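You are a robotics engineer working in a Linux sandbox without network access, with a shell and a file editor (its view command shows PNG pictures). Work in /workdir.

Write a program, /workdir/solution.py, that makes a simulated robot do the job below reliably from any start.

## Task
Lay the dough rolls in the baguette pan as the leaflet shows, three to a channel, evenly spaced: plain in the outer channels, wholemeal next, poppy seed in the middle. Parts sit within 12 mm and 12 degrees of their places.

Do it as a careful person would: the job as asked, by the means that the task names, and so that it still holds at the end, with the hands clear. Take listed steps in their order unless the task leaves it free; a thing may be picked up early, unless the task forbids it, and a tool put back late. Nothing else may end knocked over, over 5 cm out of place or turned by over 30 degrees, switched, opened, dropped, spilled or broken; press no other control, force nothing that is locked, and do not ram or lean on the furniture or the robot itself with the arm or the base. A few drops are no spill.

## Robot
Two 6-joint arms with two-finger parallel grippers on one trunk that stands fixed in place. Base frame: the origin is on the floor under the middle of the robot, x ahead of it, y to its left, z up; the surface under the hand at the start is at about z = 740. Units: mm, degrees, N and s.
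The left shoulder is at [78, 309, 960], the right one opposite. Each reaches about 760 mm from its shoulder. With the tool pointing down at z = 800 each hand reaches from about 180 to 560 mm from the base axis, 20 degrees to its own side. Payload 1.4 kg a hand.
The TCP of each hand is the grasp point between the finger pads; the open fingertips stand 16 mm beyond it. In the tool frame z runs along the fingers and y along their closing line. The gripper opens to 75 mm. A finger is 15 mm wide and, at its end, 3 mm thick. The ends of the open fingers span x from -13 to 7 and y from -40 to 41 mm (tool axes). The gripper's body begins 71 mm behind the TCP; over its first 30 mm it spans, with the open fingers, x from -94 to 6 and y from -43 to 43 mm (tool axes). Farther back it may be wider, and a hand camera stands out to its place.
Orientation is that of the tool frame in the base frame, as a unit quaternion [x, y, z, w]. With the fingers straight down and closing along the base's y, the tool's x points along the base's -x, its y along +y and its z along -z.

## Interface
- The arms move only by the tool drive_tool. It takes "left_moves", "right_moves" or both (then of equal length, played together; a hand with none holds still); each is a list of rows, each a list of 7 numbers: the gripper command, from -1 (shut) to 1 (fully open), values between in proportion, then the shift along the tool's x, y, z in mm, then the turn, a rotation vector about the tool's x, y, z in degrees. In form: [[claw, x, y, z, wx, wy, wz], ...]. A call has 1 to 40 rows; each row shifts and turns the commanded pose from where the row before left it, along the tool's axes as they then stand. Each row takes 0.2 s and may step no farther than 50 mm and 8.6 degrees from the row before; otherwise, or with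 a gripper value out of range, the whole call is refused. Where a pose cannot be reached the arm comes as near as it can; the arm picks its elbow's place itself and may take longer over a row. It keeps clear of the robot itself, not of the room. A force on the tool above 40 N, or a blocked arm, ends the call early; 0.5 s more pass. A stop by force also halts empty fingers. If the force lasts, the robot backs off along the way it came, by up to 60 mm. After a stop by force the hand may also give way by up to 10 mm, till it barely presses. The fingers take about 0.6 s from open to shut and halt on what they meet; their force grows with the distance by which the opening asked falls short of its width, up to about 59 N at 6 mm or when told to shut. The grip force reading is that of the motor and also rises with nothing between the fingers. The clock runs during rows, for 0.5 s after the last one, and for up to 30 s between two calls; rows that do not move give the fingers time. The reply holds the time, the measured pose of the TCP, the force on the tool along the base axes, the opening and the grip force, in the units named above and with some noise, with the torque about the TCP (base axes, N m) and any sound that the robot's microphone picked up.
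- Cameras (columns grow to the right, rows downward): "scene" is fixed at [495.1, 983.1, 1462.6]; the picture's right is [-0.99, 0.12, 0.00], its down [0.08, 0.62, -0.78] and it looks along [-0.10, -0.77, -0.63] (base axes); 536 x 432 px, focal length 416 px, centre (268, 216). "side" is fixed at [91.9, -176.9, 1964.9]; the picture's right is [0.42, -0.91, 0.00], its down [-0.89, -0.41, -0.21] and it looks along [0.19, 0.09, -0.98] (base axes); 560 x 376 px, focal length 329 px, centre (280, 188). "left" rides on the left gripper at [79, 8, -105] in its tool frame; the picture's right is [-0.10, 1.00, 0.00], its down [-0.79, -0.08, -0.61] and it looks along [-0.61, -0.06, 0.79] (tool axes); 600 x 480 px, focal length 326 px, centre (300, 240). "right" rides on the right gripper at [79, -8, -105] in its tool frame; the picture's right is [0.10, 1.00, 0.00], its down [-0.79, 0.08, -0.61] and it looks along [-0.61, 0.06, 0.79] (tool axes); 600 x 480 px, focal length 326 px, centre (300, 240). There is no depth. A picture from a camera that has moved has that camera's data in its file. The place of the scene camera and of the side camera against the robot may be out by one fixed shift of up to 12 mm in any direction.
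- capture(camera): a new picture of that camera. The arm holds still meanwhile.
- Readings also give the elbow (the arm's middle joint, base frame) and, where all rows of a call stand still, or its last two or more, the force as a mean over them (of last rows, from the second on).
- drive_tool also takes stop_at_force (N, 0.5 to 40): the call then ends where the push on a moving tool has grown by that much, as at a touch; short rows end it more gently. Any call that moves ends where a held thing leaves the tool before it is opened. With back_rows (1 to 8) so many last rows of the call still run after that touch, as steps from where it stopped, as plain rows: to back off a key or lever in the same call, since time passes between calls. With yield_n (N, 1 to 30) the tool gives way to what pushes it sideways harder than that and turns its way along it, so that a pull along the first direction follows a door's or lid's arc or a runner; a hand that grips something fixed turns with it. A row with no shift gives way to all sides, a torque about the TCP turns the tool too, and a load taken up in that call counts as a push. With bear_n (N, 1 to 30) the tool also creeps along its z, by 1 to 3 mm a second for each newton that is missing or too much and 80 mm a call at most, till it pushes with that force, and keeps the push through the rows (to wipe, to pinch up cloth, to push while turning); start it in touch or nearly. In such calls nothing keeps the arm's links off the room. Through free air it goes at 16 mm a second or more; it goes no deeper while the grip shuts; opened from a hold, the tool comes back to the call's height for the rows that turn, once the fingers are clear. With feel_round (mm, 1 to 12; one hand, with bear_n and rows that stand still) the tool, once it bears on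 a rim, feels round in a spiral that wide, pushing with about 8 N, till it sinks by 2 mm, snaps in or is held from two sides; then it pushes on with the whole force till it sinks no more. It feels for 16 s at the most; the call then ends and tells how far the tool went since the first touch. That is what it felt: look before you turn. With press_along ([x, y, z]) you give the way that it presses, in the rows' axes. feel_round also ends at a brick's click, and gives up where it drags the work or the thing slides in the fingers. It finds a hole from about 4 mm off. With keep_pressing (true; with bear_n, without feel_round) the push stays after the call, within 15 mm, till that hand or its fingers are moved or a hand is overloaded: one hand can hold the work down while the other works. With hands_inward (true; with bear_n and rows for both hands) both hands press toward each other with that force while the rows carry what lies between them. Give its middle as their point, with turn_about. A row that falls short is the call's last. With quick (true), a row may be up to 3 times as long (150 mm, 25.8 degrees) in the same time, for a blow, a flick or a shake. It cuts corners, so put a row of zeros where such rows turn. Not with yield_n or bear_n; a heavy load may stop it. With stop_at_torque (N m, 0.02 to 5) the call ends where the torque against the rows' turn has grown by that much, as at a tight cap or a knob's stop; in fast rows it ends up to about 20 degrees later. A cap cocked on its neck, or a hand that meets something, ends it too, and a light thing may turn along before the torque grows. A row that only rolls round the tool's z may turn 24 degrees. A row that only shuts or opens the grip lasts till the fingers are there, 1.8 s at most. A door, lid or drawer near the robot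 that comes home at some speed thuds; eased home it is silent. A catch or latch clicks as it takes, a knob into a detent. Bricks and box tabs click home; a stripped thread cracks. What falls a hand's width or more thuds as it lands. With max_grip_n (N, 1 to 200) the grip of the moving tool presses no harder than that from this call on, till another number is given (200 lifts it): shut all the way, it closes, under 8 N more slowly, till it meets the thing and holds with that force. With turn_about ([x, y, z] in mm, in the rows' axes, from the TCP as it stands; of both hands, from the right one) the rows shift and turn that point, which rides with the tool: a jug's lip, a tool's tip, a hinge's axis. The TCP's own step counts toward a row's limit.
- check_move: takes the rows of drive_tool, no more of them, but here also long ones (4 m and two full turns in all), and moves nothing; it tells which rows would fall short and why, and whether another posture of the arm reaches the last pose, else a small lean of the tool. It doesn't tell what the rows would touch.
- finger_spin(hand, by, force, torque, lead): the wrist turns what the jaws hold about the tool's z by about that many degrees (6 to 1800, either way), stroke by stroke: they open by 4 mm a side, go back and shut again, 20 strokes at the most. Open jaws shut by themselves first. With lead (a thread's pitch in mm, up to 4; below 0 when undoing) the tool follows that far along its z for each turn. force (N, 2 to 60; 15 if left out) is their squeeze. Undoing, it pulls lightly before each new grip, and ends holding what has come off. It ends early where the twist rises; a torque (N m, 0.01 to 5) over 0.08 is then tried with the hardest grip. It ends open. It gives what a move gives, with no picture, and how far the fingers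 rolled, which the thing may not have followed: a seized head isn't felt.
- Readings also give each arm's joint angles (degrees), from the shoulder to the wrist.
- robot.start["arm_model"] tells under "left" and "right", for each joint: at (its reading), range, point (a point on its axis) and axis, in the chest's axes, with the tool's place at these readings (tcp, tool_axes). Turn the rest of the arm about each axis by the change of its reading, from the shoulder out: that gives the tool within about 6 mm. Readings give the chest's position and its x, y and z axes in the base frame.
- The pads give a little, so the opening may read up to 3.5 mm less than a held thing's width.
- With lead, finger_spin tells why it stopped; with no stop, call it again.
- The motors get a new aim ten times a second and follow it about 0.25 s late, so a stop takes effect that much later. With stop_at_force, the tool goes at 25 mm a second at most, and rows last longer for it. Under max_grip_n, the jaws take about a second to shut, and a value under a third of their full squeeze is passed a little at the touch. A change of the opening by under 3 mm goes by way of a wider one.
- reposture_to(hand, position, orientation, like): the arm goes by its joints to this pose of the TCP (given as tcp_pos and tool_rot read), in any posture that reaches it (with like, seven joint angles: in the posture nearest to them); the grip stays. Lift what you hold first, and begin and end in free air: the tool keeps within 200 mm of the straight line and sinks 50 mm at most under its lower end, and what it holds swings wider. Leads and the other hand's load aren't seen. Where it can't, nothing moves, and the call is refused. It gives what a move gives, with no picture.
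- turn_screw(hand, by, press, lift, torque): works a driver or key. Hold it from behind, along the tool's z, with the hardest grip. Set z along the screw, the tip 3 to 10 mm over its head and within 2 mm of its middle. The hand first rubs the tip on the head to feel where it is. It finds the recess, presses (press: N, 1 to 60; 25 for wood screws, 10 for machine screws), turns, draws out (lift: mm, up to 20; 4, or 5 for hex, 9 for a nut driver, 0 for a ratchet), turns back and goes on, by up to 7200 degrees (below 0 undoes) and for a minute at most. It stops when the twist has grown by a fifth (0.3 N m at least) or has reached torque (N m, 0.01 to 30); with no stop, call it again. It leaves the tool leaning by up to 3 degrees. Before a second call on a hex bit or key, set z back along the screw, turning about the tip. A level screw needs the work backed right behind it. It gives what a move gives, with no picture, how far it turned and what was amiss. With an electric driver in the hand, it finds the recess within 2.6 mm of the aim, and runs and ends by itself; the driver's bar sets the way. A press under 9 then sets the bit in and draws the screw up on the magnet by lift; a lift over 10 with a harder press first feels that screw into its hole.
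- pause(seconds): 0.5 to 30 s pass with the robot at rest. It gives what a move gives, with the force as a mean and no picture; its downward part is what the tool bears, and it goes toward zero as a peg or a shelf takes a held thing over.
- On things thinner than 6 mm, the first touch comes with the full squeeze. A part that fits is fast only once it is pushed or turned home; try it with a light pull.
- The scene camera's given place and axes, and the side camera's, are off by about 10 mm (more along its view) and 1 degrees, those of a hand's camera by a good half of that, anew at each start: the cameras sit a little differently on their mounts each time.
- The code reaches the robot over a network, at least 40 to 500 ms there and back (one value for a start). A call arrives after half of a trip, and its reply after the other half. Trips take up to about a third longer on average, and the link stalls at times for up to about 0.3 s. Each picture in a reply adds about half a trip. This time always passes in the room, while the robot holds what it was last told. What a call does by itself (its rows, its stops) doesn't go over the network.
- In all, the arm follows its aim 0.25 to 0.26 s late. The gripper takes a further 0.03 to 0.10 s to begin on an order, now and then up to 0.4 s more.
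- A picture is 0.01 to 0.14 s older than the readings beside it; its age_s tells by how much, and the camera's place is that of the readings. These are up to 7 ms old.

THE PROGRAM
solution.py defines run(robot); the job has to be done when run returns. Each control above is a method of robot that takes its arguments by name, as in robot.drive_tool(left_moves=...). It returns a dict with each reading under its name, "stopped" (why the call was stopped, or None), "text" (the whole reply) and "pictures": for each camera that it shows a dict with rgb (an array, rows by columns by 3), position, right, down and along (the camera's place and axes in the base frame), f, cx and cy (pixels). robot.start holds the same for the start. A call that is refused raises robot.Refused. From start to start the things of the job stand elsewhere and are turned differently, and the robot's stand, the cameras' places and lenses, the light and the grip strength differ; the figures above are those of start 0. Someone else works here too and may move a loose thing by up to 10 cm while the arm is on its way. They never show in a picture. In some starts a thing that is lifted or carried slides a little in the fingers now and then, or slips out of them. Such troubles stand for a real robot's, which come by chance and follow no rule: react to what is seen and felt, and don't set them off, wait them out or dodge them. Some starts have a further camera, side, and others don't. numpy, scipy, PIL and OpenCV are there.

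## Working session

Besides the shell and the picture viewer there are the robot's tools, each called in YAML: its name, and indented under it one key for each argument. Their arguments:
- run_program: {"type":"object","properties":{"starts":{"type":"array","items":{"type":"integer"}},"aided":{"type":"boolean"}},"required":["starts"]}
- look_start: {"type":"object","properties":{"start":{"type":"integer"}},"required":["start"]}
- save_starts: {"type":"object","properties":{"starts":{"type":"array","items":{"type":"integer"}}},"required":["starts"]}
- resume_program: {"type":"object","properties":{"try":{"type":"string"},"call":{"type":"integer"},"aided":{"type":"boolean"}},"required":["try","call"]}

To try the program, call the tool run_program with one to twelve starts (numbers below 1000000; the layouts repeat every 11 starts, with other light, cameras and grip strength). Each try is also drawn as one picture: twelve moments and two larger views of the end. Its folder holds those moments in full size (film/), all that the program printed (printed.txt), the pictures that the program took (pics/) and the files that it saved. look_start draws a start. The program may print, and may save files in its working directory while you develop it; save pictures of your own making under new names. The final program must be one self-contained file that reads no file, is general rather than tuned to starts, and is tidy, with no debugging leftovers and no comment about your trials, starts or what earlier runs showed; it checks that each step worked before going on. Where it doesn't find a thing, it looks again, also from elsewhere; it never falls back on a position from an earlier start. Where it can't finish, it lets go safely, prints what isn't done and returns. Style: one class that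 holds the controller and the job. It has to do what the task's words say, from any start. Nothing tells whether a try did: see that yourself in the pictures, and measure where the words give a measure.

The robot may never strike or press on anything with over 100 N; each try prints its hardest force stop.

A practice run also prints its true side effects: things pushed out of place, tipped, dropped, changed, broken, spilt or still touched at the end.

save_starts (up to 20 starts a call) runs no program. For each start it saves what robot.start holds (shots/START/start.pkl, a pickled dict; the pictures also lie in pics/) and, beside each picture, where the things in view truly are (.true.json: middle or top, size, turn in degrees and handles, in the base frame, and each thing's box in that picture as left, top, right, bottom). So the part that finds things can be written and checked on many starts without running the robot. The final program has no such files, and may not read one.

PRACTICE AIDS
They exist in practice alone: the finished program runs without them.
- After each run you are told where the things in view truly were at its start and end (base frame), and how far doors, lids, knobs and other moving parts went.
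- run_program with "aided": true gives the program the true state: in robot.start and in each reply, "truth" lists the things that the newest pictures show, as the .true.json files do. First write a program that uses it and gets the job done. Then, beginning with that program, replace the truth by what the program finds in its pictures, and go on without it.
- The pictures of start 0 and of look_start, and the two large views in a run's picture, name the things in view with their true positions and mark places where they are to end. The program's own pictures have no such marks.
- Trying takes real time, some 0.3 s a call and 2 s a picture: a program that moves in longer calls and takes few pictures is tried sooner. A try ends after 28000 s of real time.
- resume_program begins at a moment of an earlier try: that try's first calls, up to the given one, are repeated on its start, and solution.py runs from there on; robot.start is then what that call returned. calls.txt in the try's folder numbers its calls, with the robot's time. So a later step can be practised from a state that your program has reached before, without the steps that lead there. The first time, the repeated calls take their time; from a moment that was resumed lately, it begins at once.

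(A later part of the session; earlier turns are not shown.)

```bash
cd /workdir && cat build.sh && cat src/order && wc -l src/*.py && ls runs | tail -15
```

```text
#!/bin/bash
cd /workdir/src; cat $(for f in $(cat order); do echo $f.py; done) > ../final.py; cd ..
if [ "$1" = final ]; then cp final.py solution.py; else cat final.py src/dev.py $1 > solution.py; fi
python3 -c "import ast;ast.parse(open('solution.py').read())"
geo vis shapes edge find plan c1 c2 c3 c4 c5 c6
   149 src/c1.py
   388 src/c2.py
   148 src/c3.py
   101 src/c4.py
   210 src/c5.py
   283 src/c6.py
   111 src/dev.py
    85 src/edge.py
   205 src/find.py
   127 src/geo.py
    11 src/log.py
   117 src/plan.py
   108 src/shapes.py
    76 src/vis.py
  2119 total
036_start30
036_start34
037_start18
037_start35
037_start39
037_start40
037_start43
037_start47
038_start44
038_start45
038_start47
038_start48
038_start49
038_start52
038_start53
```

```bash
cd /workdir && cat src/geo.py src/vis.py src/shapes.py src/edge.py
```

```text
from contextlib import suppress
from itertools import product
from types import SimpleNamespace

import cv2
import numpy as np
from scipy.optimize import linear_sum_assignment
from scipy.spatial.transform import Rotation

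X, Y, Z, YAW, PITCH, TILT = range(6)
DEG = np.pi / 180

# The arms. Joints: swing, shoulder, elbow, wrist pitch, wrist yaw, tool roll.
SIDES = {"left": 1.0, "right": -1.0}
SHOULDER = np.array([60.0, 300.0, 960.0])
SHOULDER_OUT, UPPER_ARM, FOREARM, WRIST, TOOL = 20.0, 264.0, (-60.0, 0.0, 245.0), 74.0, (44.0, 0.0, 166.3)
JOINT_LOW = np.array([-140, -80, 21, -84, -80, -110]) * DEG
JOINT_HIGH = np.array([140, 112, 170, 84, 80, 110]) * DEG
ELBOW, STEADY_ELBOW = 2, 33 * DEG
JOINT_PLAY = np.array([0.25, 0.3, 1.0, 0.8, 0.6, 0.87]) * DEG
LOADED_PLAY = np.array([0, 1.7, 0, 0.25, 0, 0]) * DEG


def shift(x=0.0, y=0.0, z=0.0):
    """Pure translations as 4 x 4 poses; like all the geometry here it broadcasts over arrays."""
    x, y, z = np.broadcast_arrays(x, y, z)
    pose = np.zeros(x.shape + (4, 4)) + np.eye(4)
    pose[..., X, 3], pose[..., Y, 3], pose[..., Z, 3] = x, y, z
    return pose


def spin(axis, angle):
    """Pure rotations about a coordinate axis."""
    pose = np.zeros(np.shape(angle) + (4, 4)) + np.eye(4)
    i, j = (axis + 1) % 3, (axis + 2) % 3
    pose[..., i, i] = pose[..., j, j] = np.cos(angle)
    pose[..., j, i], pose[..., i, j] = np.sin(angle), -np.sin(angle)
    return pose


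def pose_from(values):
    """The pose for [x, y, z, yaw, pitch, roll]."""
    x, y, z, yaw, pitch, roll = np.moveaxis(np.asarray(values, float), -1, 0)
    return shift(x, y, z) @ spin(Z, yaw) @ spin(Y, pitch) @ spin(X, roll)


def values_of(pose):
    return np.r_[pose[:3, 3], Rotation.from_matrix(pose[:3, :3]).as_euler("ZYX")]


def carry(pose, points):
    return points @ np.swapaxes(pose[..., :3, :3], -1, -2) + pose[..., None, :3, 3]


def step_between(start, end):
    """Shift and rotation vector (degrees) from one pose to another, in the axes of the first."""
    step = np.linalg.inv(start) @ end
    return np.r_[step[:3, 3], Rotation.from_matrix(step[:3, :3]).as_rotvec(degrees=True)]


def blend(start, end, share):
    step = step_between(start, end) * share
    pose = shift(*step[:3])
    pose[:3, :3] = Rotation.from_rotvec(step[3:], degrees=True).as_matrix()
    return start @ pose


def pointing_down(yaw=0.0, lean=0.0, pitch=0.0):
    """The tool turned by yaw from straight down, then leant about its x and pitched about its y."""
    return spin(Z, yaw) @ spin(Y, np.pi) @ spin(X, lean) @ spin(Y, pitch)


def forward(hand, joints):
    q = np.moveaxis(joints, -1, 0)
    return (shift(*SHOULDER * [1, SIDES[hand], 1]) @ spin(Z, q[0]) @ shift(SHOULDER_OUT) @ spin(Y, q[1])
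            @ shift(z=UPPER_ARM) @ spin(Y, q[2]) @ shift(*FOREARM) @ spin(Y, q[3]) @ shift(z=WRIST)
            @ spin(X, q[4]) @ spin(Z, q[5]) @ shift(*TOOL))


def inverse(hand, pose):
    """The joints for tool poses, NaN where the arm is too short."""
    x, y, z = np.moveaxis((pose @ shift(*-np.array(TOOL)))[..., :3, 3] - SHOULDER * [1, SIDES[hand], 1], -1, 0)
    swing = np.arctan2(y, x)
    m = spin(Z, -swing) @ pose
    pitch = np.arctan2(m[..., 0, 2], m[..., 2, 2]) % (2 * np.pi)
    out, up = np.hypot(x, y) - SHOULDER_OUT - WRIST * np.sin(pitch), z - WRIST * np.cos(pitch)
    fore = np.linalg.norm(FOREARM)
    cosine = (out ** 2 + up ** 2 - UPPER_ARM ** 2 - fore ** 2) / (2 * UPPER_ARM * fore)
    bend = np.arccos(np.where(np.abs(cosine) < 1, cosine, np.nan))
    shoulder = np.arctan2(out, up) - np.arctan2(fore * np.sin(bend), UPPER_ARM + fore * cosine)
    elbow = bend - np.arctan2(FOREARM[X], FOREARM[Z])
    return np.stack([swing, shoulder, elbow, pitch - shoulder - elbow, -np.arcsin(np.clip(m[..., 1, 2], -1, 1)),
                     np.arctan2(m[..., 1, 0], m[..., 1, 1])], -1)


def joint_margin(joints):
    """How far the joints are from their nearest limit; negative where they are beyond it or NaN."""
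    return np.nan_to_num(np.minimum(joints - JOINT_LOW, JOINT_HIGH - joints).min(-1), nan=-1.0)


def read_joints(hand, reply):
    angles, mirror = reply[hand + "_joint angles"], -SIDES[hand]
    return np.array([mirror * angles[0], angles[1], angles[3], angles[4], mirror * (angles[5] - 90),
                     mirror * angles[6]]) * DEG


def read_pose(hand, reply):
    pose = shift(*reply[hand + "_tcp_pos"])
    pose[:3, :3] = Rotation.from_quat(reply[hand + "_tool_rot"]).as_matrix()
    return pose


def rows_along(hand, path, claw, stride=45.0):
    """Rows for drive_tool that follow a list of joint sets, straight in joint space."""
    rows = []
    for start, end in zip(path, path[1:]):
        count = 1
        while True:
            poses = forward(hand, np.linspace(start, end, count + 1))
            steps = np.array([step_between(a, b) for a, b in zip(poses, poses[1:])])
            excess = max(np.linalg.norm(steps[:, :3], axis=1).max() / stride,
                         np.linalg.norm(steps[:, 3:], axis=1).max() / 8.4)
            if excess <= 1:
                break
            count = max(count + 1, int(count * excess))
        rows += [[claw, *step] for step in steps.tolist()]
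    return rows


def view_of(picture):
    """A picture made ready for measuring, with the camera's pose as the robot gives it."""
    eye = shift(*picture["position"])
    eye[:3, :3] = Rotation.from_matrix(np.array([picture[k] for k in ("right", "down", "along")]).T).as_matrix()
    return SimpleNamespace(rgb=cv2.GaussianBlur(picture["rgb"].astype(np.float32), (0, 0), 0.6), eye=eye,
                           focal=picture["f"], middle=np.array([picture["cx"], picture["cy"]]) - 0.5)


def project(view, points):
    """Pixels of points that are given in the camera's frame."""
    return points[..., :2] / np.maximum(points[..., 2:], 1.0) * view.focal + view.middle


def sample(image, pixels, outside=0):
    flat = pixels.reshape(len(pixels), -1, 2).astype(np.float32)
    if len(flat) > 30000:
        return np.concatenate([sample(image, part, outside) for part in np.array_split(pixels, 2)])
    values = cv2.remap(image, flat, None, cv2.INTER_LINEAR, borderValue=(outside,) * 3)
    return values.reshape(pixels.shape[:-1] + image.shape[2:])


def hull_of(view, pose, piece):
    """The corners of a convex piece's outline, in its own frame, with their depths and pixels."""
    seen = carry(pose, piece)
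    ahead = seen[:, Z] > 25
    if ahead.sum() < 3:
        return None
    pixels = project(view, seen[ahead])
    order = cv2.convexHull(pixels.astype(np.float32), returnPoints=False).ravel()
    return piece[ahead][order], seen[ahead][order, Z], pixels[order]


def paint(mask, pixels, rim=0):
    corners = np.round(pixels * 4).astype(np.int32)
    cv2.fillConvexPoly(mask, corners, 1, shift=2)
    if rim:
        cv2.polylines(mask, [corners], True, 1, 2 * rim, shift=2)


def stretches(hull, pitch=2.0, count=5):
    """Cuts an outline into short stretches of `count` pixels each.

    Returns each stretch's middle on the thing, and the pixels and outward normals along it."""
    corners, depths, pixels = (np.concatenate([a, a[:1]]) for a in hull)
    along = np.r_[0, np.cumsum(np.linalg.norm(np.diff(pixels, axis=0), axis=1))]
    total = max(int(along[-1] / pitch / count), 3) * count
    at = (np.arange(total) + 0.5) * along[-1] / total
    table = np.c_[pixels, corners / depths[:, None], 1 / depths]
    table = np.stack([np.interp(at, along, column) for column in table.T], -1)
    tangents = np.roll(table[:, :2], -1, 0) - np.roll(table[:, :2], 1, 0)
    normals = tangents[:, ::-1] * [1, -1] / (np.linalg.norm(tangents, axis=1, keepdims=True) + 1e-9)
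    points = (table[:, 2:5] / table[:, 5:])[count // 2::count]
    return points, table[:, :2].reshape(-1, count, 2), normals.reshape(-1, count, 2)


def cover(view, pose, pieces, hidden, rim=3):
    """Adds a thing to the mask of what is hidden; returns its pieces' outlines."""
    hulls = [hull for hull in (hull_of(view, pose, piece) for piece in pieces) if hull is not None]
    for hull in hulls:
        paint(hidden, hull[2], rim)
    return hulls


def outline(view, pose, pieces, hidden, pitch=2.0):
    """The stretches of a thing's outline, and which are in sight; the thing is then added to the mask."""
    hulls = cover(view, pose, pieces, hidden, rim=0)
    if not hulls:
        return np.zeros((0, 3)), np.zeros((0, 5, 2)), np.zeros((0, 5, 2)), np.zeros(0, bool)
    points, pixels, normals = (np.concatenate(parts) for parts in zip(*(stretches(hull, pitch) for hull in hulls)))
    free = sample(hidden, np.round(pixels + 2 * normals), outside=1).max(1) == 0
    free &= np.all((pixels > 3) & (pixels < np.array(hidden.shape[::-1]) - 4), axis=(1, 2))
    for hull in hulls:
        paint(hidden, hull[2], rim=3)
    return points, pixels, normals, free


# ---- The things, each in its own frame. A roll's x is its axis; the pan's x runs across its channels.

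TABLE = 740.0
KINDS = ("plain", "wholemeal", "poppy")
RECIPE = ("plain", "wholemeal", "poppy", "wholemeal", "plain")
PLACES_ALONG = (190.0, -190.0, 0.0)
ROLL_HALF, ROLL_WIDE, ROLL_HIGH, ROLL_ROUND, ROLL_FLAT = 80.0, 17.95, 16.7, 17.3, 13.3
PAN_HALF, PAN_BAR, PAN_RAIL, PAN_FLOOR, CHANNEL, CHANNEL_RADIUS = (204.0, 301.0), 9.0, 32.0, 6.0, 78.0, 43.0
BOARD_HALF, BOARD_TOP, BOARD_BESIDE_PAN = (237.5, 94.0), 12.0, (45.0, 440.0)
LEAFLET_FOOT, LEAFLET_HALF, LEAFLET_SLOPE, LEAFLET_TOP = 220.0, 235.0, 1.5, 320.0
PLATFORM = np.array([[-120.0, -430.0, 782.0], [153.0, 430.0, 893.0]])
GUARD_MARGIN, FLANK_FOOT, FINGER_GIVE = 14.0, 4.6, 6.0

# A finger, section by section: z in the tool frame, the two ends of its width along x, its thickness.
FINGER = np.array([[16, 3.5, -6.5, 1.2], [12, 7, -9, 2.2], [-2, 7, -21, 5], [-20, 6.5, -36, 10.2],
                   [-52, 6, -80, 24], [-71, 2, -94, 26]])
FINGERTIP = FINGER[0, 0]


def grid(*axes):
    return np.stack(np.meshgrid(*axes, indexing="ij"), -1).reshape(-1, len(axes)).astype(float)


def span(half, count=13):
    return np.linspace(-half, half, count)


def girth(along):
    """A roll's thickness at a place along its axis, as a share of that at its middle."""
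    return (1 - np.minimum(np.abs(along) / ROLL_HALF, 1) ** 2.6) ** 0.555


def roll_skin(along, wide=ROLL_WIDE, high=ROLL_HIGH):
    """Rings of points round a roll: ellipses with a flat underside."""
    around, size = np.arange(48) * np.pi / 24, girth(along)[:, None]
    return np.stack(np.broadcast_arrays(along[:, None], wide * size * np.cos(around),
                                        np.maximum(high * size * np.sin(around), -ROLL_FLAT)), -1)


def cross_sections(along, tilts):
    """Rings round a roll that lies at each of these tilts, as y and z; the soft dough flattens where it rests.

    They are taken as round, since only the flat side tells the tilt reliably."""
    _, y, z = np.moveaxis(carry(spin(X, tilts)[:, None], roll_skin(along, ROLL_ROUND, ROLL_ROUND)), -1, 0)
    return np.stack([y, np.maximum(z, -ROLL_FLAT - 1.5 * np.sin(tilts)[:, None, None] ** 2)], -1)


def pan_height(across):
    off_middle = (across + CHANNEL / 2) % CHANNEL - CHANNEL / 2
    sheet = PAN_FLOOR + CHANNEL_RADIUS - np.sqrt(CHANNEL_RADIUS ** 2 - off_middle ** 2)
    return np.where(np.abs(across) > 2.5 * CHANNEL, PAN_RAIL, sheet)


def pan_guard(across):
    """How high fingers have to stay over the pan: its flanks stop them sooner than the bare curve would."""
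    off_middle = np.abs((across + CHANNEL / 2) % CHANNEL - CHANNEL / 2)
    return np.maximum(pan_height(across), np.minimum(off_middle - FLANK_FOOT, PAN_RAIL - 1))


def over_pan(points):
    return np.all(np.abs(points[..., :2]) < PAN_HALF, axis=-1)


def behind_pan(points, eye):
    """Which points the pan hides from an eye, all in the pan's frame."""
    rays = points[:, None] + (eye - points)[:, None] * np.geomspace(0.02, 0.95, 90)[:, None]
    return (over_pan(rays) & (rays[..., Z] < pan_height(rays[..., X]) + 1.5)).any(1)


def behind_leaflet(leaflet, points, eyes):
    """For each eye, which points the leaning sheet of the leaflet hides from it."""
    points, eyes = carry(np.linalg.inv(leaflet), points), carry(np.linalg.inv(leaflet), eyes[..., None, :])
    behind, before = points @ [LEAFLET_SLOPE, 0, -1], eyes @ [-LEAFLET_SLOPE, 0, 1]
    share = behind / np.maximum(behind + before, 1e-6)
    y, z = (points[:, axis] + share * (eyes[..., axis] - points[:, axis]) for axis in (Y, Z))
    return (behind > 0) & (before > 0) & (np.abs(y) < LEAFLET_HALF - 12) & (z < LEAFLET_TOP)


def pieces_of(kind):
    """Convex pieces, as clouds of points, that make up a thing's outline."""
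    if kind in KINDS:
        return [roll_skin(ROLL_HALF * np.cos(np.linspace(0, np.pi, 41))).reshape(-1, 3)]
    if kind == "board":
        return [grid(span(BOARD_HALF[X]), span(BOARD_HALF[Y]), [0, BOARD_TOP])]
    width, length = PAN_HALF
    pieces = [grid(span(width), span(length), [0, PAN_BAR])]
    pieces += [grid([side * 2.5 * CHANNEL, side * width], span(length), [0, PAN_RAIL]) for side in (1, -1)]
    for ridge in np.arange(-1.5, 2) * CHANNEL:
        for flanks in ([-9, -1, 1, 9], [-23, -9, 9, 23]):
            corners = grid(ridge + np.array(flanks), span(length - 6))
            pieces.append(np.c_[corners, pan_height(corners[:, X])])
    return pieces


def finger_pieces(gap):
    pieces = []
    for side in (1, -1):
        rings = [np.array([[front, gap / 2, z], [front, gap / 2 + thick, z], [back, gap / 2, z],
                           [back, gap / 2 + min(thick, 2 + thick / 2), z]]) * [1, side, 1]
                 for z, front, back, thick in FINGER]
        pieces += [np.r_[a, b] for a, b in zip(rings, rings[1:])]
    return pieces


def gripper_body(gap):
    return grid(np.linspace(-94, 6, 6), span(max(46, gap / 2 + 27), 7), [-101, -57])


def ramp(values, low, high):
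    return np.clip((values - low) / (high - low), 0, 1)


def warmth_of(colour):
    return (colour[..., 0] - colour[..., 2]) / (colour.sum(-1) + 20)


def redness_of(colour):
    return 3 * (colour @ np.float32([1, -2, 1])) / (colour.sum(-1) + 20)


def edge_scores(view, kind, pixels, normals, reach):
    """How much each pixel step along the normals, from -reach to reach, looks like the rim of such a thing."""
    steps = np.arange(-reach - 9, reach + 10) + 0.4 * (kind == "poppy")
    strips = sample(view.rgb, pixels[:, :, None] + normals[:, :, None] * steps[:, None])
    colour, grain = strips.mean(1), strips.mean(-1).std(1)

    def band(values, first, last):
        return sum(values[:, 9 + step:][:, :2 * reach + 1] for step in range(first, last + 1)) / (last + 1 - first)

    def rise(values):
        return 2 * (band(values, 1, 2) - band(values, -2, -1))

    level = band(colour.mean(-1), -7, 7) / 2 + colour.mean((1, 2))[:, None] / 2 + 25
    light, warmth = rise(colour.mean(-1)) / level, rise(colour[..., 0] - colour[..., 2]) / level
    warm_inside, warm_outside = (ramp(warmth_of(band(colour, *ends)), 0.06, 0.12) for ends in ((-9, -2), (2, 7)))
    speckled = ramp(band(grain, -9, -2) / np.minimum(level, band(colour.mean(-1), -9, -2) + 25), 0.03, 0.06)
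    lighter, warmer = np.maximum(light, 0), np.maximum(warmth, 0)
    near_reds, far_reds = (redness_of(band(colour, -last, -first)) - redness_of(band(colour, first, last))
                           for first, last in ((1, 3), (2, 7)))
    if kind == "pan":
        dark_inside = ramp(band(colour.mean(-1), -5, -2) / view.grey, 1.6, 1.1)
        scores = (5 * warmer * warm_outside + lighter * np.maximum(1.5 * (reach < 10), 2.5 * dark_inside))
        scores *= 1 - 0.7 * warm_inside
    elif kind == "board":
        scores = (3 * np.maximum(light + warmth / 2, 0) + 12 * np.maximum(near_reds - 0.01, 0)) * ramp(far_reds, 0, 0.04)
        scores *= warm_inside * warm_outside
    elif kind == "fingers":
        scores = 4 * np.hypot(lighter, warmer)
    elif kind == "poppy":
        scores = speckled * (20 * np.maximum(rise(warmth_of(strips).mean(1)), 0) + 1.5 * np.abs(light)
                             + 4 * np.maximum(-rise(grain), 0) / level)
    elif kind == "plain":
        scores = 6 * np.hypot(light, 1.5 * warmth) * (1 - 0.85 * warm_inside) * (1 - 0.8 * speckled)
    else:
        scores = (6 * np.hypot(light, 1.5 * warmth) * (0.35 + 0.65 * ramp(np.abs(far_reds), 0.01, 0.035))
                  + 20 * np.maximum(np.abs(near_reds) - 0.015, 0)) * (0.3 + 0.7 * warm_inside) * (1 - 0.8 * speckled)
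    return np.log1p(scores)


def nearest_edges(scores, spread):
    """The best edge on each profile near its middle: its offset in pixels and its strength."""
    reach = scores.shape[1] // 2
    offsets = np.arange(1 - reach, reach)
    before, here, after = scores[:, :-2], scores[:, 1:-1], scores[:, 2:]
    weighted = here * (here >= before) * (here >= after) * np.exp(-0.5 * (offsets / spread) ** 2)
    rows, best = np.arange(len(scores)), weighted.argmax(1)
    before, here, after = before[rows, best], here[rows, best], after[rows, best]
    fine = np.clip((after - before) / (2 * (2 * here - before - after) + 1e-6), -0.5, 0.5)
    return offsets[best] + fine, np.where(weighted[rows, best] > 0, here, 0.0)


def likeliest_shift(scores, effects, rng):
    """Random search for the unit-normal error whose `effects` (pixels a profile) put most profiles on edges."""
    reach = scores.shape[1] // 2
    rows = np.arange(len(scores))
    _, strengths, axes = np.linalg.svd(effects, full_matrices=False)
    axes = axes[:max(int((strengths > 0.7 * np.sqrt(len(scores))).sum()), 1)]
    effects = effects @ axes.T
    sizes = np.sqrt((effects ** 2).mean(0))
    blur = max(np.linalg.norm(sizes) / 3, 1.5)
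    tries = np.r_[np.zeros((1, len(axes))), rng.normal(size=(1500, len(axes))) * 1.2]
    while True:
        soft = cv2.GaussianBlur(cv2.dilate(scores, np.ones((1, 2 * int(blur / 2) + 1))), (0, 1), blur / 2)
        soft = np.pad(soft - soft.mean(1, keepdims=True), ((0, 0), (1, 1)))
        columns = np.clip(np.round(tries @ effects.T).astype(int) + reach + 1, 0, 2 * reach + 2)
        merit = 0.4 * soft[rows, columns].sum(1) - 0.5 * (tries ** 2).sum(1)
        tries = tries[np.argsort(-merit)[:25]]
        if blur <= 1.5:
            return tries[0] @ axes
        tries = np.r_[tries, tries.repeat(24, 0) + rng.normal(size=(600, len(axes))) * np.minimum(blur / 2 / sizes, 0.6)]
        blur = max(blur * 0.6, 1.5)
```

```bash
cd /workdir && cat src/find.py src/plan.py src/c1.py
```

```text
# ---- Finding things anew.

def blur(image, sigma):
    return cv2.GaussianBlur(image, (0, 0), sigma)


def in_sight(view, points):
    """The pixels of points in the room, and which of them the hand does not hide."""
    seen = carry(np.linalg.inv(view.eye), points.reshape(-1, 3)).reshape(points.shape)
    pixels = project(view, seen)
    return pixels, (sample(view.hand_mask, pixels, outside=1) == 0) & (seen[..., Z] > 30)


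def find_pan(views):
    """Where between the arms the grey pan on the warm-coloured table best matches the views; None if nowhere."""
    step = 5.0
    xs, ys = np.arange(-100, 1000, step), np.arange(-800, 800, step)
    points = grid(xs, ys, [TABLE + 20]).reshape(len(xs), len(ys), 3)
    total, count = 0.0, 1e-3
    for view in views:
        pixels, visible = in_sight(view, points)
        visible &= np.linalg.norm(points - view.eye[:3, 3], axis=-1) < 600
        warmth = warmth_of(sample(blur(view.rgb, 2), pixels))
        total, count = total + visible * np.clip((warmth - 0.1) / 0.06, -1, 1), count + visible
    warm = (total / count).astype(np.float32)
    cells = grid(span(400, 161), span(400, 161), [0])
    best = []
    for yaw in np.arange(-24, 25, 3) * DEG:
        x, y, _ = carry(spin(Z, -yaw), cells).T
        on_pan = (np.abs(x) < PAN_HALF[X]) & (np.abs(y) < PAN_HALF[Y])
        around = (np.abs(x - 40) < PAN_HALF[X] + 40) & (np.abs(y) > LEAFLET_HALF) & (np.abs(y) < PAN_HALF[Y] + 60)
        pattern = np.where(on_pan, np.where(np.abs(y) > LEAFLET_HALF, -1.0, -0.2), around)
        match = cv2.filter2D(warm, -1, pattern.reshape(161, 161).astype(np.float32), borderType=cv2.BORDER_CONSTANT)
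        i, j = np.unravel_index((match * (np.abs(ys) < SHOULDER[Y])).argmax(), match.shape)
        best.append((match[i, j] / np.abs(pattern).sum(), xs[i], ys[j], yaw))
    merit, x, y, yaw = max(best)
    return shift(x, y, TABLE) @ spin(Z, yaw) if merit > 0.35 else None


def edge_field(view):
    """For each pixel, the direction of the edge there as a doubled angle, as long as that edge is distinct."""
    light = np.log(view.rgb.mean(-1) + 20)
    speckle = np.sqrt(blur((light - blur(light, 2)) ** 2, 2))
    logs = np.log(blur(cv2.medianBlur(view.rgb, 5), 1) + 20)
    layers = np.dstack([logs.mean(-1), 2.5 * (logs[..., 0] - logs[..., 2]), logs @ np.float32([4, -8, 4]), 2 * speckle])
    down, right = np.gradient(layers, axis=(0, 1))
    field = np.dstack([(down ** 2 - right ** 2).sum(-1), -2 * (right * down).sum(-1)])
    return blur(field, 1.5) / (blur((right ** 2 + down ** 2).sum(-1), 1.5)[..., None] + 0.025 ** 2)


def roll_guesses(view):
    """Poses at which a roll's outline would run along edges of the picture, best first."""
    places = grid(np.arange(120, 900, 6), np.arange(-750, 750, 6), [TABLE + 21])
    rays = places - view.eye[:3, 3]
    ranges = np.linalg.norm(rays, axis=1)
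    places = places[in_sight(view, places[:, None])[1][:, 0] & (ranges < 480) & (-rays[:, Z] > 0.5 * ranges)]
    if not len(places):
        return np.zeros((0, 4, 4))
    field, middles = edge_field(view), carry(np.linalg.inv(view.eye), places).astype(np.float32)
    along = np.array([-80, -75, -66, -54, -38, -14, 14, 38, 54, 66, 75, 80])
    rim = np.c_[np.r_[along, along[-2::-1]], 17.3 * np.r_[girth(along), -girth(along[-2::-1])]].astype(np.float32)
    guesses = []
    for yaw in np.arange(0, 180, 6) * DEG:
        axis = (np.array([np.cos(yaw), np.sin(yaw), 0]) @ view.eye[:3, :3]).astype(np.float32)
        across = np.cross(axis, middles)
        across /= np.linalg.norm(across, axis=1, keepdims=True)
        corners = project(view, middles[:, None] + rim[:, :1] * axis + rim[:, 1:] * across[:, None])
        pixels, (right, down) = (corners[:, 1:] + corners[:, :-1]) / 2, np.moveaxis(np.diff(corners, axis=1), -1, 0)
        visible = sample(view.hand_mask, pixels, outside=1) == 0
        edges = sample(field, pixels)
        fit = (edges[..., 0] * (right ** 2 - down ** 2) + edges[..., 1] * 2 * right * down) / (right ** 2 + down ** 2)
        merit = (fit * visible).sum(1) / (visible.sum(1) + 3) * (visible.mean(1) > 0.7)
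        guesses.append(np.c_[merit, places, np.full(len(places), yaw)][merit > 0.25])
    guesses = np.concatenate(guesses)
    _, x, y, z, yaw = guesses[np.argsort(-guesses[:, 0])].T
    return shift(x, y, z) @ spin(Z, yaw)


def kind_seen(view, pose, sure=False):
    """The kind of roll that the picture's colours show at a pose; None if it is too hidden or, if asked, not sure.

    Seen from low down, a roll is in shade or reflects the light."""
    pixels, visible = in_sight(view, carry(pose, grid(span(52, 53), span(6, 7), [0])).reshape(53, 7, 3))
    rings, ray = sample(view.rgb, pixels)[visible.all(1)], (view.eye - pose)[:3, 3]
    if len(rings) < 15 or sure and ray[Z] < 0.62 * np.linalg.norm(ray):
        return None
    light, colour, margin = rings.mean(-1), np.median(rings, axis=(0, 1)), 0.018 * sure
    speckle = np.median(np.abs(light[3:] - light[:-3])) / (light.mean() + 10)
    brown = warmth_of(colour) + 0.25 * redness_of(colour) - 0.05 * np.log((colour.mean() + 1) / view.grey)
    if speckle > 0.08 - margin:
        return "poppy" if speckle > 0.08 + margin else None
    return "wholemeal" if brown > 0.068 + margin else "plain" if brown < 0.068 - margin else None


def roll_gap(pose, other):
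    """About how much room there is between the rolls at two poses; negative where they overlap."""
    along = span(66, 12)
    spines = [carry(p, along[:, None] * [1, 0, 0]) for p in (pose, other)]
    reach = ROLL_WIDE * (girth(along)[:, None] + girth(along))
    return (np.linalg.norm(spines[0][..., :, None, :] - spines[1][..., None, :, :], axis=-1) - reach).min((-1, -2))


def shared_length(poses, other):
    """The share of a roll's length, at each of these poses, that is over another roll."""
    x, y, _ = np.moveaxis(carry(np.linalg.inv(other) @ poses, grid(span(66, 12), [0], [0])), -1, 0)
    return ((np.abs(y) < 14) & (np.abs(x) < 66)).mean(-1)


def lies_on(upper, lower):
    return roll_gap(upper, shift(z=15) @ lower) < min(roll_gap(upper, lower), 0) - 8


def without(things, others):
    return [thing for thing in things if not any(thing is other for other in others)]


def whole_outline(sight):
    """Whether a roll's outline was found all round; a plain one has to fit well, as the pan's ridges look alike."""
    if sight.thing.kind == "plain" and (sight.found.mean() < 0.88 or np.abs(sight.misses).mean() > 240 / sight.range):
        return False
    ends = [sight.found[sight.points[:, X] * side > 45] for side in (1, -1)]
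    least = np.interp(sight.found.mean(), [0.72, 0.82], [0.55, 0.25])
    return sight.found.mean() > 0.72 and all(end.sum() >= max(2, least * len(end)) for end in ends)


def tilt_evidence(view, sight, turn):
    """The log-likelihood of each of TILTS, from where a roll's flat side shows in its outline or does not."""
    own = sight.effects[:, 6 * sight.thing.block:][:, :5]
    normals = own[:, :3] @ pose_from([0, 0, 0, *turn[:2], 0])[:3, :3]
    reach = np.einsum("ni,tnki->tnk", normals[:, 1:], cross_sections(sight.points[:, X], TILTS)).max(-1)
    reach -= np.einsum("ni,nki->nk", normals @ spin(X, turn[2])[:3, 1:3], roll_skin(sight.points[:, X])[..., 1:]).max(-1)
    scales = np.linalg.norm(normals, axis=1)
    spread = max(2.5, 2.0 * scales.mean())
    scores = edge_scores(view, sight.thing.kind, sight.pixels, sight.normals, int(2 * spread) + 4)
    misses, strengths = nearest_edges(scores, spread)
    noise = TILT_NOISE[sight.thing.kind]
    slack = np.c_[own * spreads(1.2, [0.5, 1.0, 0])[:5], np.hypot(0.5 * noise, 0.35 * scales),
                  0.6 * girth(sight.points[:, X]) * np.linalg.norm(normals[:, 1:], axis=1)] / noise
    misses, trust = (misses - reach) / noise, np.clip(strengths - 0.3, 0, 1) * 0.4
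    left = misses / 4
    for _ in range(5):
        weighted = slack * (trust / (1 + left ** 2 / 2))[..., None]
        errors = np.linalg.solve(np.eye(7) + slack.T @ weighted, np.einsum("tni,tn->ti", weighted, misses)[..., None])
        left = misses - errors[..., 0] @ slack.T
    evidence = -(trust * np.log1p(left ** 2 / 2)).sum(1) - (errors ** 2).sum((1, 2)) / 2
    evidence = np.logaddexp(evidence - evidence.max(), -7.0)
    # Slight differences may come from the light, and would add up over many views from the same side.
    return evidence - 1.3 * np.tanh(evidence / 1.5)


def tilt_prior(middle, spread, doubt):
    """A log-belief over TILTS: near the given tilt but for some doubt."""
    near = np.exp(-0.5 * (wrapped(TILTS - middle) / spread) ** 2)
    return np.log((1 - doubt) * near / near.sum() + doubt * ANY_TILT / ANY_TILT.sum())


def wrapped(angle, period=2 * np.pi):
    return (angle + period / 2) % period - period / 2


TILTS = np.arange(-180, 180, 4) * DEG
# How likely a roll is to stay lying at a tilt: small ones right themselves, and it rolls off its back onto a shoulder.
ANY_TILT = np.interp(np.abs(TILTS) / DEG, [12, 28, 128, 143, 158, 166], [0.1, 1, 1, 7, 1, 0.03])
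# Where a roll may lie, in the pan's frame.
SPOTS = grid(np.arange(-190, 400, 30), span(555, 38), [20])
SPOTS = SPOTS[(SPOTS[:, X] < LEAFLET_FOOT) | (np.abs(SPOTS[:, Y]) > LEAFLET_HALF)]
TILT_NOISE = {"plain": 0.4, "wholemeal": 0.35, "poppy": 0.9}


# ---- A height map of what stands on the table.

MAP_CORNER, MAP_STEP, MAP_SHAPE = np.array([60.0, -800.0]), 1.5, (620, 1066)


def height_at(heights, points):
    cells = np.clip(np.round((points[..., :2] - MAP_CORNER) / MAP_STEP).astype(int), 0, np.array(MAP_SHAPE) - 1)
    return heights[cells[..., X], cells[..., Y]]


def stamp(heights, pose, half, profile):
    """Raises the map to profile(x, y), given in the frame of a thing at this pose, within its half sizes."""
    corners = (carry(pose, grid(span(half[X], 2), span(half[Y], 2), [0]))[:, :2] - MAP_CORNER) / MAP_STEP
    low, high = (np.clip(ends.astype(int), 0, MAP_SHAPE) for ends in (corners.min(0), corners.max(0) + 2))
    patch = heights[low[X]:high[X], low[Y]:high[Y]]
    cells = grid(np.arange(low[X], high[X]), np.arange(low[Y], high[Y])) * MAP_STEP + MAP_CORNER
    x, y = np.linalg.solve(pose[:2, :2], (cells - pose[:2, 3]).T)
    tops = np.where((np.abs(x) < half[X]) & (np.abs(y) < half[Y]), pose[Z, 3] + pose[Z, X] * x + profile(x, y), 0)
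    np.maximum(patch, tops.reshape(patch.shape), out=patch)


def roll_top(x, y):
    square = (ROLL_WIDE * girth(x)) ** 2 - y ** 2
    return np.where(square > 0, np.sqrt(np.abs(square)), -np.inf)


def resting(heights, x, y, yaw):
    """The height and pitch at which a roll comes to lie at a place, and whether the ground there is even."""
    along, slopes = span(76, 39), span(0.3, 61)
    ground = height_at(heights, carry(shift(x, y) @ spin(Z, yaw), grid(along, [-6, 0, 6], [0]))).reshape(-1, 3)
    floor = (ground - [1, 0, 1]).max(1) + np.minimum(ROLL_HIGH * girth(along), ROLL_FLAT)
    middles = (floor - slopes[:, None] * along).max(1)
    best = (middles + np.abs(slopes)).argmin()
    return middles[best], -np.arctan(slopes[best]), np.ptp(ground[5:-5]) < 2


# ---- Shapes and costs for planning.

HOVER, GRIP_FORCE, OPENING = 75.0, 12.0, 9.0
# How far the fingertips go below a roll's axis. Only the shallow grip lets it touch down in a channel before they do.
SHALLOW, DEEP, ENOUGH_TO_LIFT, ENOUGH_TO_TOW = -1.2, 4.0, -1.8, -5.0
HANDY_X, HANDY_REACH, TOW, NEAREST_CHANNEL, MOST_SLIDE = 405.0, 640.0, 80.0, 212.0, 31.0
UPRIGHT_GAP, PAD_GIVE, TIP_POINTS = 30.8, 2.5, 24
PARK = np.array([55, -10, 95, 80, 0, 0]) * DEG
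# Where a hand first looks from: swing, reach and height of the wrist's line, outward tilt, tool roll, finger gap.
STATIONS = [(20, 330, 1020, 8, 100, 75), (5, 310, 1030, 8, 0, 20), (-22, 400, 1000, 12, -105, 75),
            (0, 370, 1020, 12, -85, 45), (25, 400, 1000, 12, -60, 75), (15, 500, 980, 15, 10, 20)]


def station(hand, swing, reach, height, tilt, roll):
    side = SIDES[hand]
    return (shift(SHOULDER[X], side * SHOULDER[Y], height) @ spin(Z, side * swing * DEG) @ shift(reach)
            @ spin(Y, np.pi - tilt * DEG) @ spin(Z, side * roll * DEG) @ shift(TOOL[X]))


def postures(rng, count=24000):
    """Random postures with the hand camera above the table."""
    joints = rng.uniform([-65, -30, 36, 110, -45, -105], [65, 85, 140, 200, 45, 105], (count, 6)) * DEG
    joints[:, 3] -= joints[:, 1] + joints[:, 2]
    height = forward("left", joints)[:, Z, 3]
    return joints[(joint_margin(joints) > 4 * DEG) & (height > 795) & (height < 1050)]


def gripper_points(gaps):
    """Points all over the hand at each gap, from the fingertips back: x, y, z and the room that each one needs."""
    points = []
    for z in (16, 12, 8, 3, -2, -8, -14, -20, -28, -36, -44, -52):
        front, back, thick = (np.interp(-z, -FINGER[:, 0], column) for column in FINGER.T[1:])
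        for share in np.linspace(0, 1, 3 if z > -20 else 5):
            outer = thick + share * min(0, 2 - thick / 2)
            points += [[front + share * (back - front), side * out, z, side / 2]
                       for side in (1, -1) for out in ([outer, 0] if z > 10 else [outer])]
    points += [[x, side * 27, z, side / 2] for x, side, z in grid(np.linspace(-94, 6, 6), [1, -1], [-101, -57])]
    wrist = carry(spin(Z, np.arange(8) * np.pi / 4), grid([42], [0], [-140, -200, -260])).reshape(-1, 3) - [TOOL[X], 0, 0]
    fixed = np.r_[gripper_body(0), wrist, grid([66, 92], span(20, 3), [-120, -91])]
    x, y, z, follows = np.r_[points, np.c_[fixed, np.zeros(len(fixed))]].T
    needs = np.interp(-z, [-16, -8, 10, 57], [0, 0.5, 2.5, 4])
    return np.stack(np.broadcast_arrays(x, y + np.multiply.outer(gaps, follows), z, needs), -1)


def fingertips(gaps):
    return gripper_points(gaps)[..., :TIP_POINTS, :]


def off_platform(points):
    return np.maximum(PLATFORM[0] - points, points - PLATFORM[1]).max(-1)


def room_above(heights, poses, points):
    """How much room the points, at each pose, have beyond what they need."""
    places = carry(poses, points[..., :3])
    return (places[..., Z] - height_at(heights, places) - points[..., 3]).min(-1)


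def slant_cost(poses):
    """The cost of a tool that leans across the roll or is pitched along it."""
    lean, pitch = (np.arcsin(np.clip(poses[..., Z, axis], -1, 1)) / DEG for axis in (Y, X))
    return np.where(poses[..., Z, Z] < -0.45, (lean / 16) ** 2 + (pitch / 22) ** 2, np.inf)


def stretch_cost(joints):
    """The cost of an arm so straight that it wavers."""
    return 30 * ramp(joints[..., ELBOW], STEADY_ELBOW + DEG, JOINT_LOW[ELBOW])


def strain_cost(joints):
    margin = joint_margin(joints) / DEG
    return np.where(margin > 2.0, 6 / np.maximum(margin, 1) + stretch_cost(joints), np.inf)


def chances(belief):
    weights = np.exp(belief - belief.max())
    return weights / weights.sum()


def chance_near(belief, tilt, within):
    return chances(belief)[np.abs(wrapped(TILTS - tilt)) <= within].sum()


def righting_cost(belief, turns):
    """How much work a roll will still be after it is laid down turned by these angles about its axis."""
    tilts = np.abs(wrapped(np.add.outer(turns, TILTS))) / DEG
    return (12 * ramp(tilts, 6, 24) + tilts / 4) @ chances(belief)


def facing_cost(belief, turns, spots):
    """For each spot and turn, the cost of a flat side that is left facing the robot.

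    A roll has to be seen and taken from the side opposite its flat one to be set upright."""
    tilts = wrapped(np.add.outer(turns, TILTS))
    facing = ramp(-np.multiply.outer(spots[:, X, Y], np.sign(tilts)), 0, 0.8)
    return 40 * (facing * ramp(np.abs(tilts), 35 * DEG, 60 * DEG)) @ chances(belief)


def settled(belief, turn, lean):
    """The belief about a roll's tilt after it has been turned by an angle and let go by fingers with this lean."""
    tilts = wrapped(TILTS + turn)
    rights_itself = chances(belief) * (1 - ramp(np.abs(tilts), 12 * DEG, 30 * DEG))
    spread = np.exp(-0.5 * (wrapped(TILTS[:, None] - tilts) / (18 * DEG)) ** 2) * ANY_TILT.clip(0.2, 2)[:, None]
    upright = np.exp(tilt_prior(0, DEG, 0.02))
    after = rights_itself.sum() * upright + (spread / spread.sum(0)) @ (chances(belief) - rights_itself)
    # The flat side is easily taken for one on the opposite side, so a roll that has been turned gets a second look.
    after = after + 0.2 * (abs(wrapped(turn)) > 22 * DEG) * np.roll(after, len(TILTS) // 2)
    return np.log(after + (0.002 + 0.3 * ramp(lean, 0.45, 0.75)) * ANY_TILT / ANY_TILT.sum())


def telling_sides(belief):
    """How much a roll's likely tilts differ in outline when it is seen from each of TILTS, counted from above."""
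    reach = (cross_sections(np.zeros(1), TILTS)[:, 0] @ [np.cos(TILTS), np.sin(TILTS)]).max(1).T
    doubt = (reach - (reach @ chances(belief))[:, None]) ** 2 @ chances(belief)
    return np.sqrt(doubt + np.roll(doubt, len(TILTS) // 2))


def spreads(mm, degrees):
    return np.r_[np.broadcast_to(mm, 3), np.broadcast_to(degrees, 3) * DEG]


def joint_loads(joints):
    """The pull of gravity on each joint, about 1 with the arm stretched out level."""
    _, shoulder, elbow, wrist, yaw, roll = np.moveaxis(joints, -1, 0)
    hand = np.sin(shoulder + elbow + wrist) * np.cos(yaw)
    fore = 0.7 * np.sin(shoulder + elbow - 0.24) + 0.3 * hand
    return np.stack([0 * yaw, 0.5 * np.sin(shoulder) + 0.5 * fore, fore, hand, np.sin(yaw), 0 * roll], -1)


def joint_play(joints):
    """How far friction holds each joint behind its aim."""
    return JOINT_PLAY + LOADED_PLAY * np.abs(joint_loads(joints))


def joint_errors(joints, errors):
    return errors[..., OFFSET, :] + errors[..., FLEX, :] * joint_loads(joints) + errors[..., DRIFT, :]


def foot_error(hand, errors):
    shoulder = SHOULDER * [1, SIDES[hand], 1]
    return shift(*shoulder) @ pose_from(errors[..., FOOT, :]) @ shift(*-shoulder)


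def true_tool(hand, joints, errors):
    return foot_error(hand, errors) @ forward(hand, joints + joint_errors(joints, errors))


# An arm's errors: its joints' offsets, their flex under load, what changes with posture, how the whole arm
# stands, and how the camera sits on its mount.
OFFSET, FLEX, DRIFT, FOOT, MOUNT = range(5)
ARM_MEANS = np.array([[0] * 6, [0, 0.65, 0.6, 0.85, -0.7, 0], [0] * 6, [0, 0, 0, 0, -0.8, 0], [0] * 6]) * DEG
ARM_SPREADS = np.array([np.array([0.8, 1.6, 1.2, 2.1, 2.1, 2.4]) * DEG, np.array([0.01, 0.9, 0.7, 0.5, 0.3, 0.01]) * DEG,
                        np.array([0.22, 0.2, 0.28, 0.3, 0.24, 0.28]) * DEG, spreads([11, 3, 2], [0.2, 0.9, 0.25]),
                        spreads(5.0, 0.5)])
# A perturbation of each of them in turn, after a first row of none.
NUDGES = np.eye(ARM_SPREADS.size + 1)[:, 1:].reshape(-1, *ARM_SPREADS.shape) * 1e-4
RIGHTING_TRIES, MOST_TRIES, MOST_LOOKS, MOST_SEARCHES, MOST_STEPS = 10, 14, 5, 40, 260
EDGE_NOISE = {"pan": 2.0, "board": 2.5, "fingers": 4.0, "poppy": 1.8, "plain": 1.2, "wholemeal": 1.2}


class Baker:
    """Both arms' controller, and the job of filling the pan."""

    def __init__(self, robot):
        self.robot = robot
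        self.reply = robot.start
        self.rng = np.random.default_rng(0)
        self.mean, self.cov, self.free_blocks = np.zeros((0, 6)), np.zeros((0, 0)), []
        self.pan, self.leaflet, self.boards, self.rolls = None, None, {}, []
        self.lost, self.unseen, self.searches, self.last_view = [], np.ones(len(SPOTS)), 0, None
        self.arms = {}
        for hand in SIDES:
            joints = read_joints(hand, robot.start)
            self.arms[hand] = SimpleNamespace(
                aim=joints, heading=np.zeros(6), gap=75.0, held=None, slips=0, seen_at=joints,
                mount=np.linalg.inv(read_pose(hand, robot.start)) @ view_of(robot.start["pictures"][hand]).eye,
                blocks=list(map(self.new_block, ARM_MEANS, ARM_SPREADS)))
            self.arms[hand].fingers = SimpleNamespace(kind="fingers", block=self.arms[hand].blocks[MOUNT])
            self.trust_readings(hand)
            self.arms[hand].open_view = self.view_from(hand, robot.start["pictures"][hand])

    # ---- What is known: one joint Gaussian over the arms' errors and the poses of all things, six numbers a block.

    def new_block(self, values, spread):
        if not self.free_blocks:
            self.free_blocks.append(len(self.mean))
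            self.mean, self.cov = np.pad(self.mean, ((0, 1), (0, 0))), np.pad(self.cov, (0, 6))
        block = self.free_blocks.pop()
        self.set_block(block, values, spread)
        return block

    def set_block(self, block, values, spread):
        index = np.arange(6) + 6 * block
        self.mean[block] = values
        self.cov[index], self.cov[:, index] = 0, 0
        self.cov[index, index] = np.asarray(spread) ** 2

    def new_thing(self, kind, values, spread, **more):
        return SimpleNamespace(kind=kind, pieces=pieces_of(kind), block=self.new_block(values, spread), **more)

    def forget(self, thing):
        self.rolls = without(self.rolls, [thing])
        self.free_blocks.append(thing.block)

    def spread_of(self, thing):
        return np.sqrt(np.diag(self.cov)).reshape(-1, 6)[thing.block]

    def pose_of(self, thing):
        return pose_from(self.mean[thing.block])

    def level_pose(self, roll):
        return pose_from(self.mean[roll.block] * [1, 1, 1, 1, 1, 0])

    def observe(self, rows, values, spread):
        """Takes in that these linear functions of the state have about these values."""
        gain = self.cov @ rows.T @ np.linalg.inv(rows @ self.cov @ rows.T + np.diag(np.square(spread)))
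        self.mean = self.mean + (gain @ (values - rows @ self.mean.ravel())).reshape(-1, 6)
        self.cov = self.cov - gain @ rows @ self.cov

    def entries(self, block, entries=range(6)):
        return np.eye(self.mean.size)[6 * block + np.array(entries)]

    def trust_readings(self, hand):
        """Takes in that the tool's position reads right on average over the table."""
        blocks = self.arms[hand].blocks
        joints = inverse(hand, station(hand, *grid([-35, 0, 35], [250, 450]).T, 850, 0, 0))
        misses = (true_tool(hand, joints, self.mean[blocks] + NUDGES[:, None]) - forward(hand, joints))[..., :3, 3].mean(1)
        rows = (misses[1:] - misses[0]).T / 1e-4 @ np.concatenate([self.entries(block) for block in blocks])
        self.observe(rows, rows @ self.mean.ravel() - misses[0], [1.5] * 3)

    def tool(self, hand, joints=None):
        """Where the tool truly is, now or at other readings of the joints."""
        joints = read_joints(hand, self.reply) if joints is None else joints
        return true_tool(hand, joints, self.mean[self.arms[hand].blocks])

    def joints_for(self, hand, pose):
        """What the joints have to read for the tool to be truly at a pose."""
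        errors = self.mean[self.arms[hand].blocks]
        joints = inverse(hand, np.linalg.inv(foot_error(hand, errors)) @ pose)
        return joints - joint_errors(joints - joint_errors(joints, errors), errors)

    def drift(self, hand, joints):
        """Forgets the part of the joints' errors that changes from posture to posture."""
        arm = self.arms[hand]
        moved = np.abs(joints - arm.seen_at)
        keep = np.exp(-moved / (20 * DEG) - moved.max() / (90 * DEG) - 0.03)
        index = np.arange(6) + 6 * arm.blocks[DRIFT]
        self.mean[arm.blocks[DRIFT]] *= keep
        self.cov[index] *= keep[:, None]
        self.cov[:, index] *= keep
        self.cov[index, index] += ARM_SPREADS[DRIFT] ** 2 * (1 - keep ** 2)
        arm.seen_at = joints

    def heights(self, rolls=()):
        """The height map of the table with the pan, the leaflet behind it, the boards and these rolls."""
        heights, pan = np.full(MAP_SHAPE, TABLE, np.float32), self.pose_of(self.pan)
        stamp(heights, pan, PAN_HALF, lambda x, y: pan_guard(x))
        stamp(heights, self.leaflet @ shift(150), (150, LEAFLET_HALF),
              lambda x, y: np.minimum((x + 150) * LEAFLET_SLOPE, LEAFLET_TOP))
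        for board in self.boards.values():
            stamp(heights, self.pose_of(board), BOARD_HALF, lambda x, y: BOARD_TOP)
        for roll in rolls:
            stamp(heights, self.level_pose(roll), (ROLL_HALF, ROLL_WIDE), roll_top)
        return heights
```

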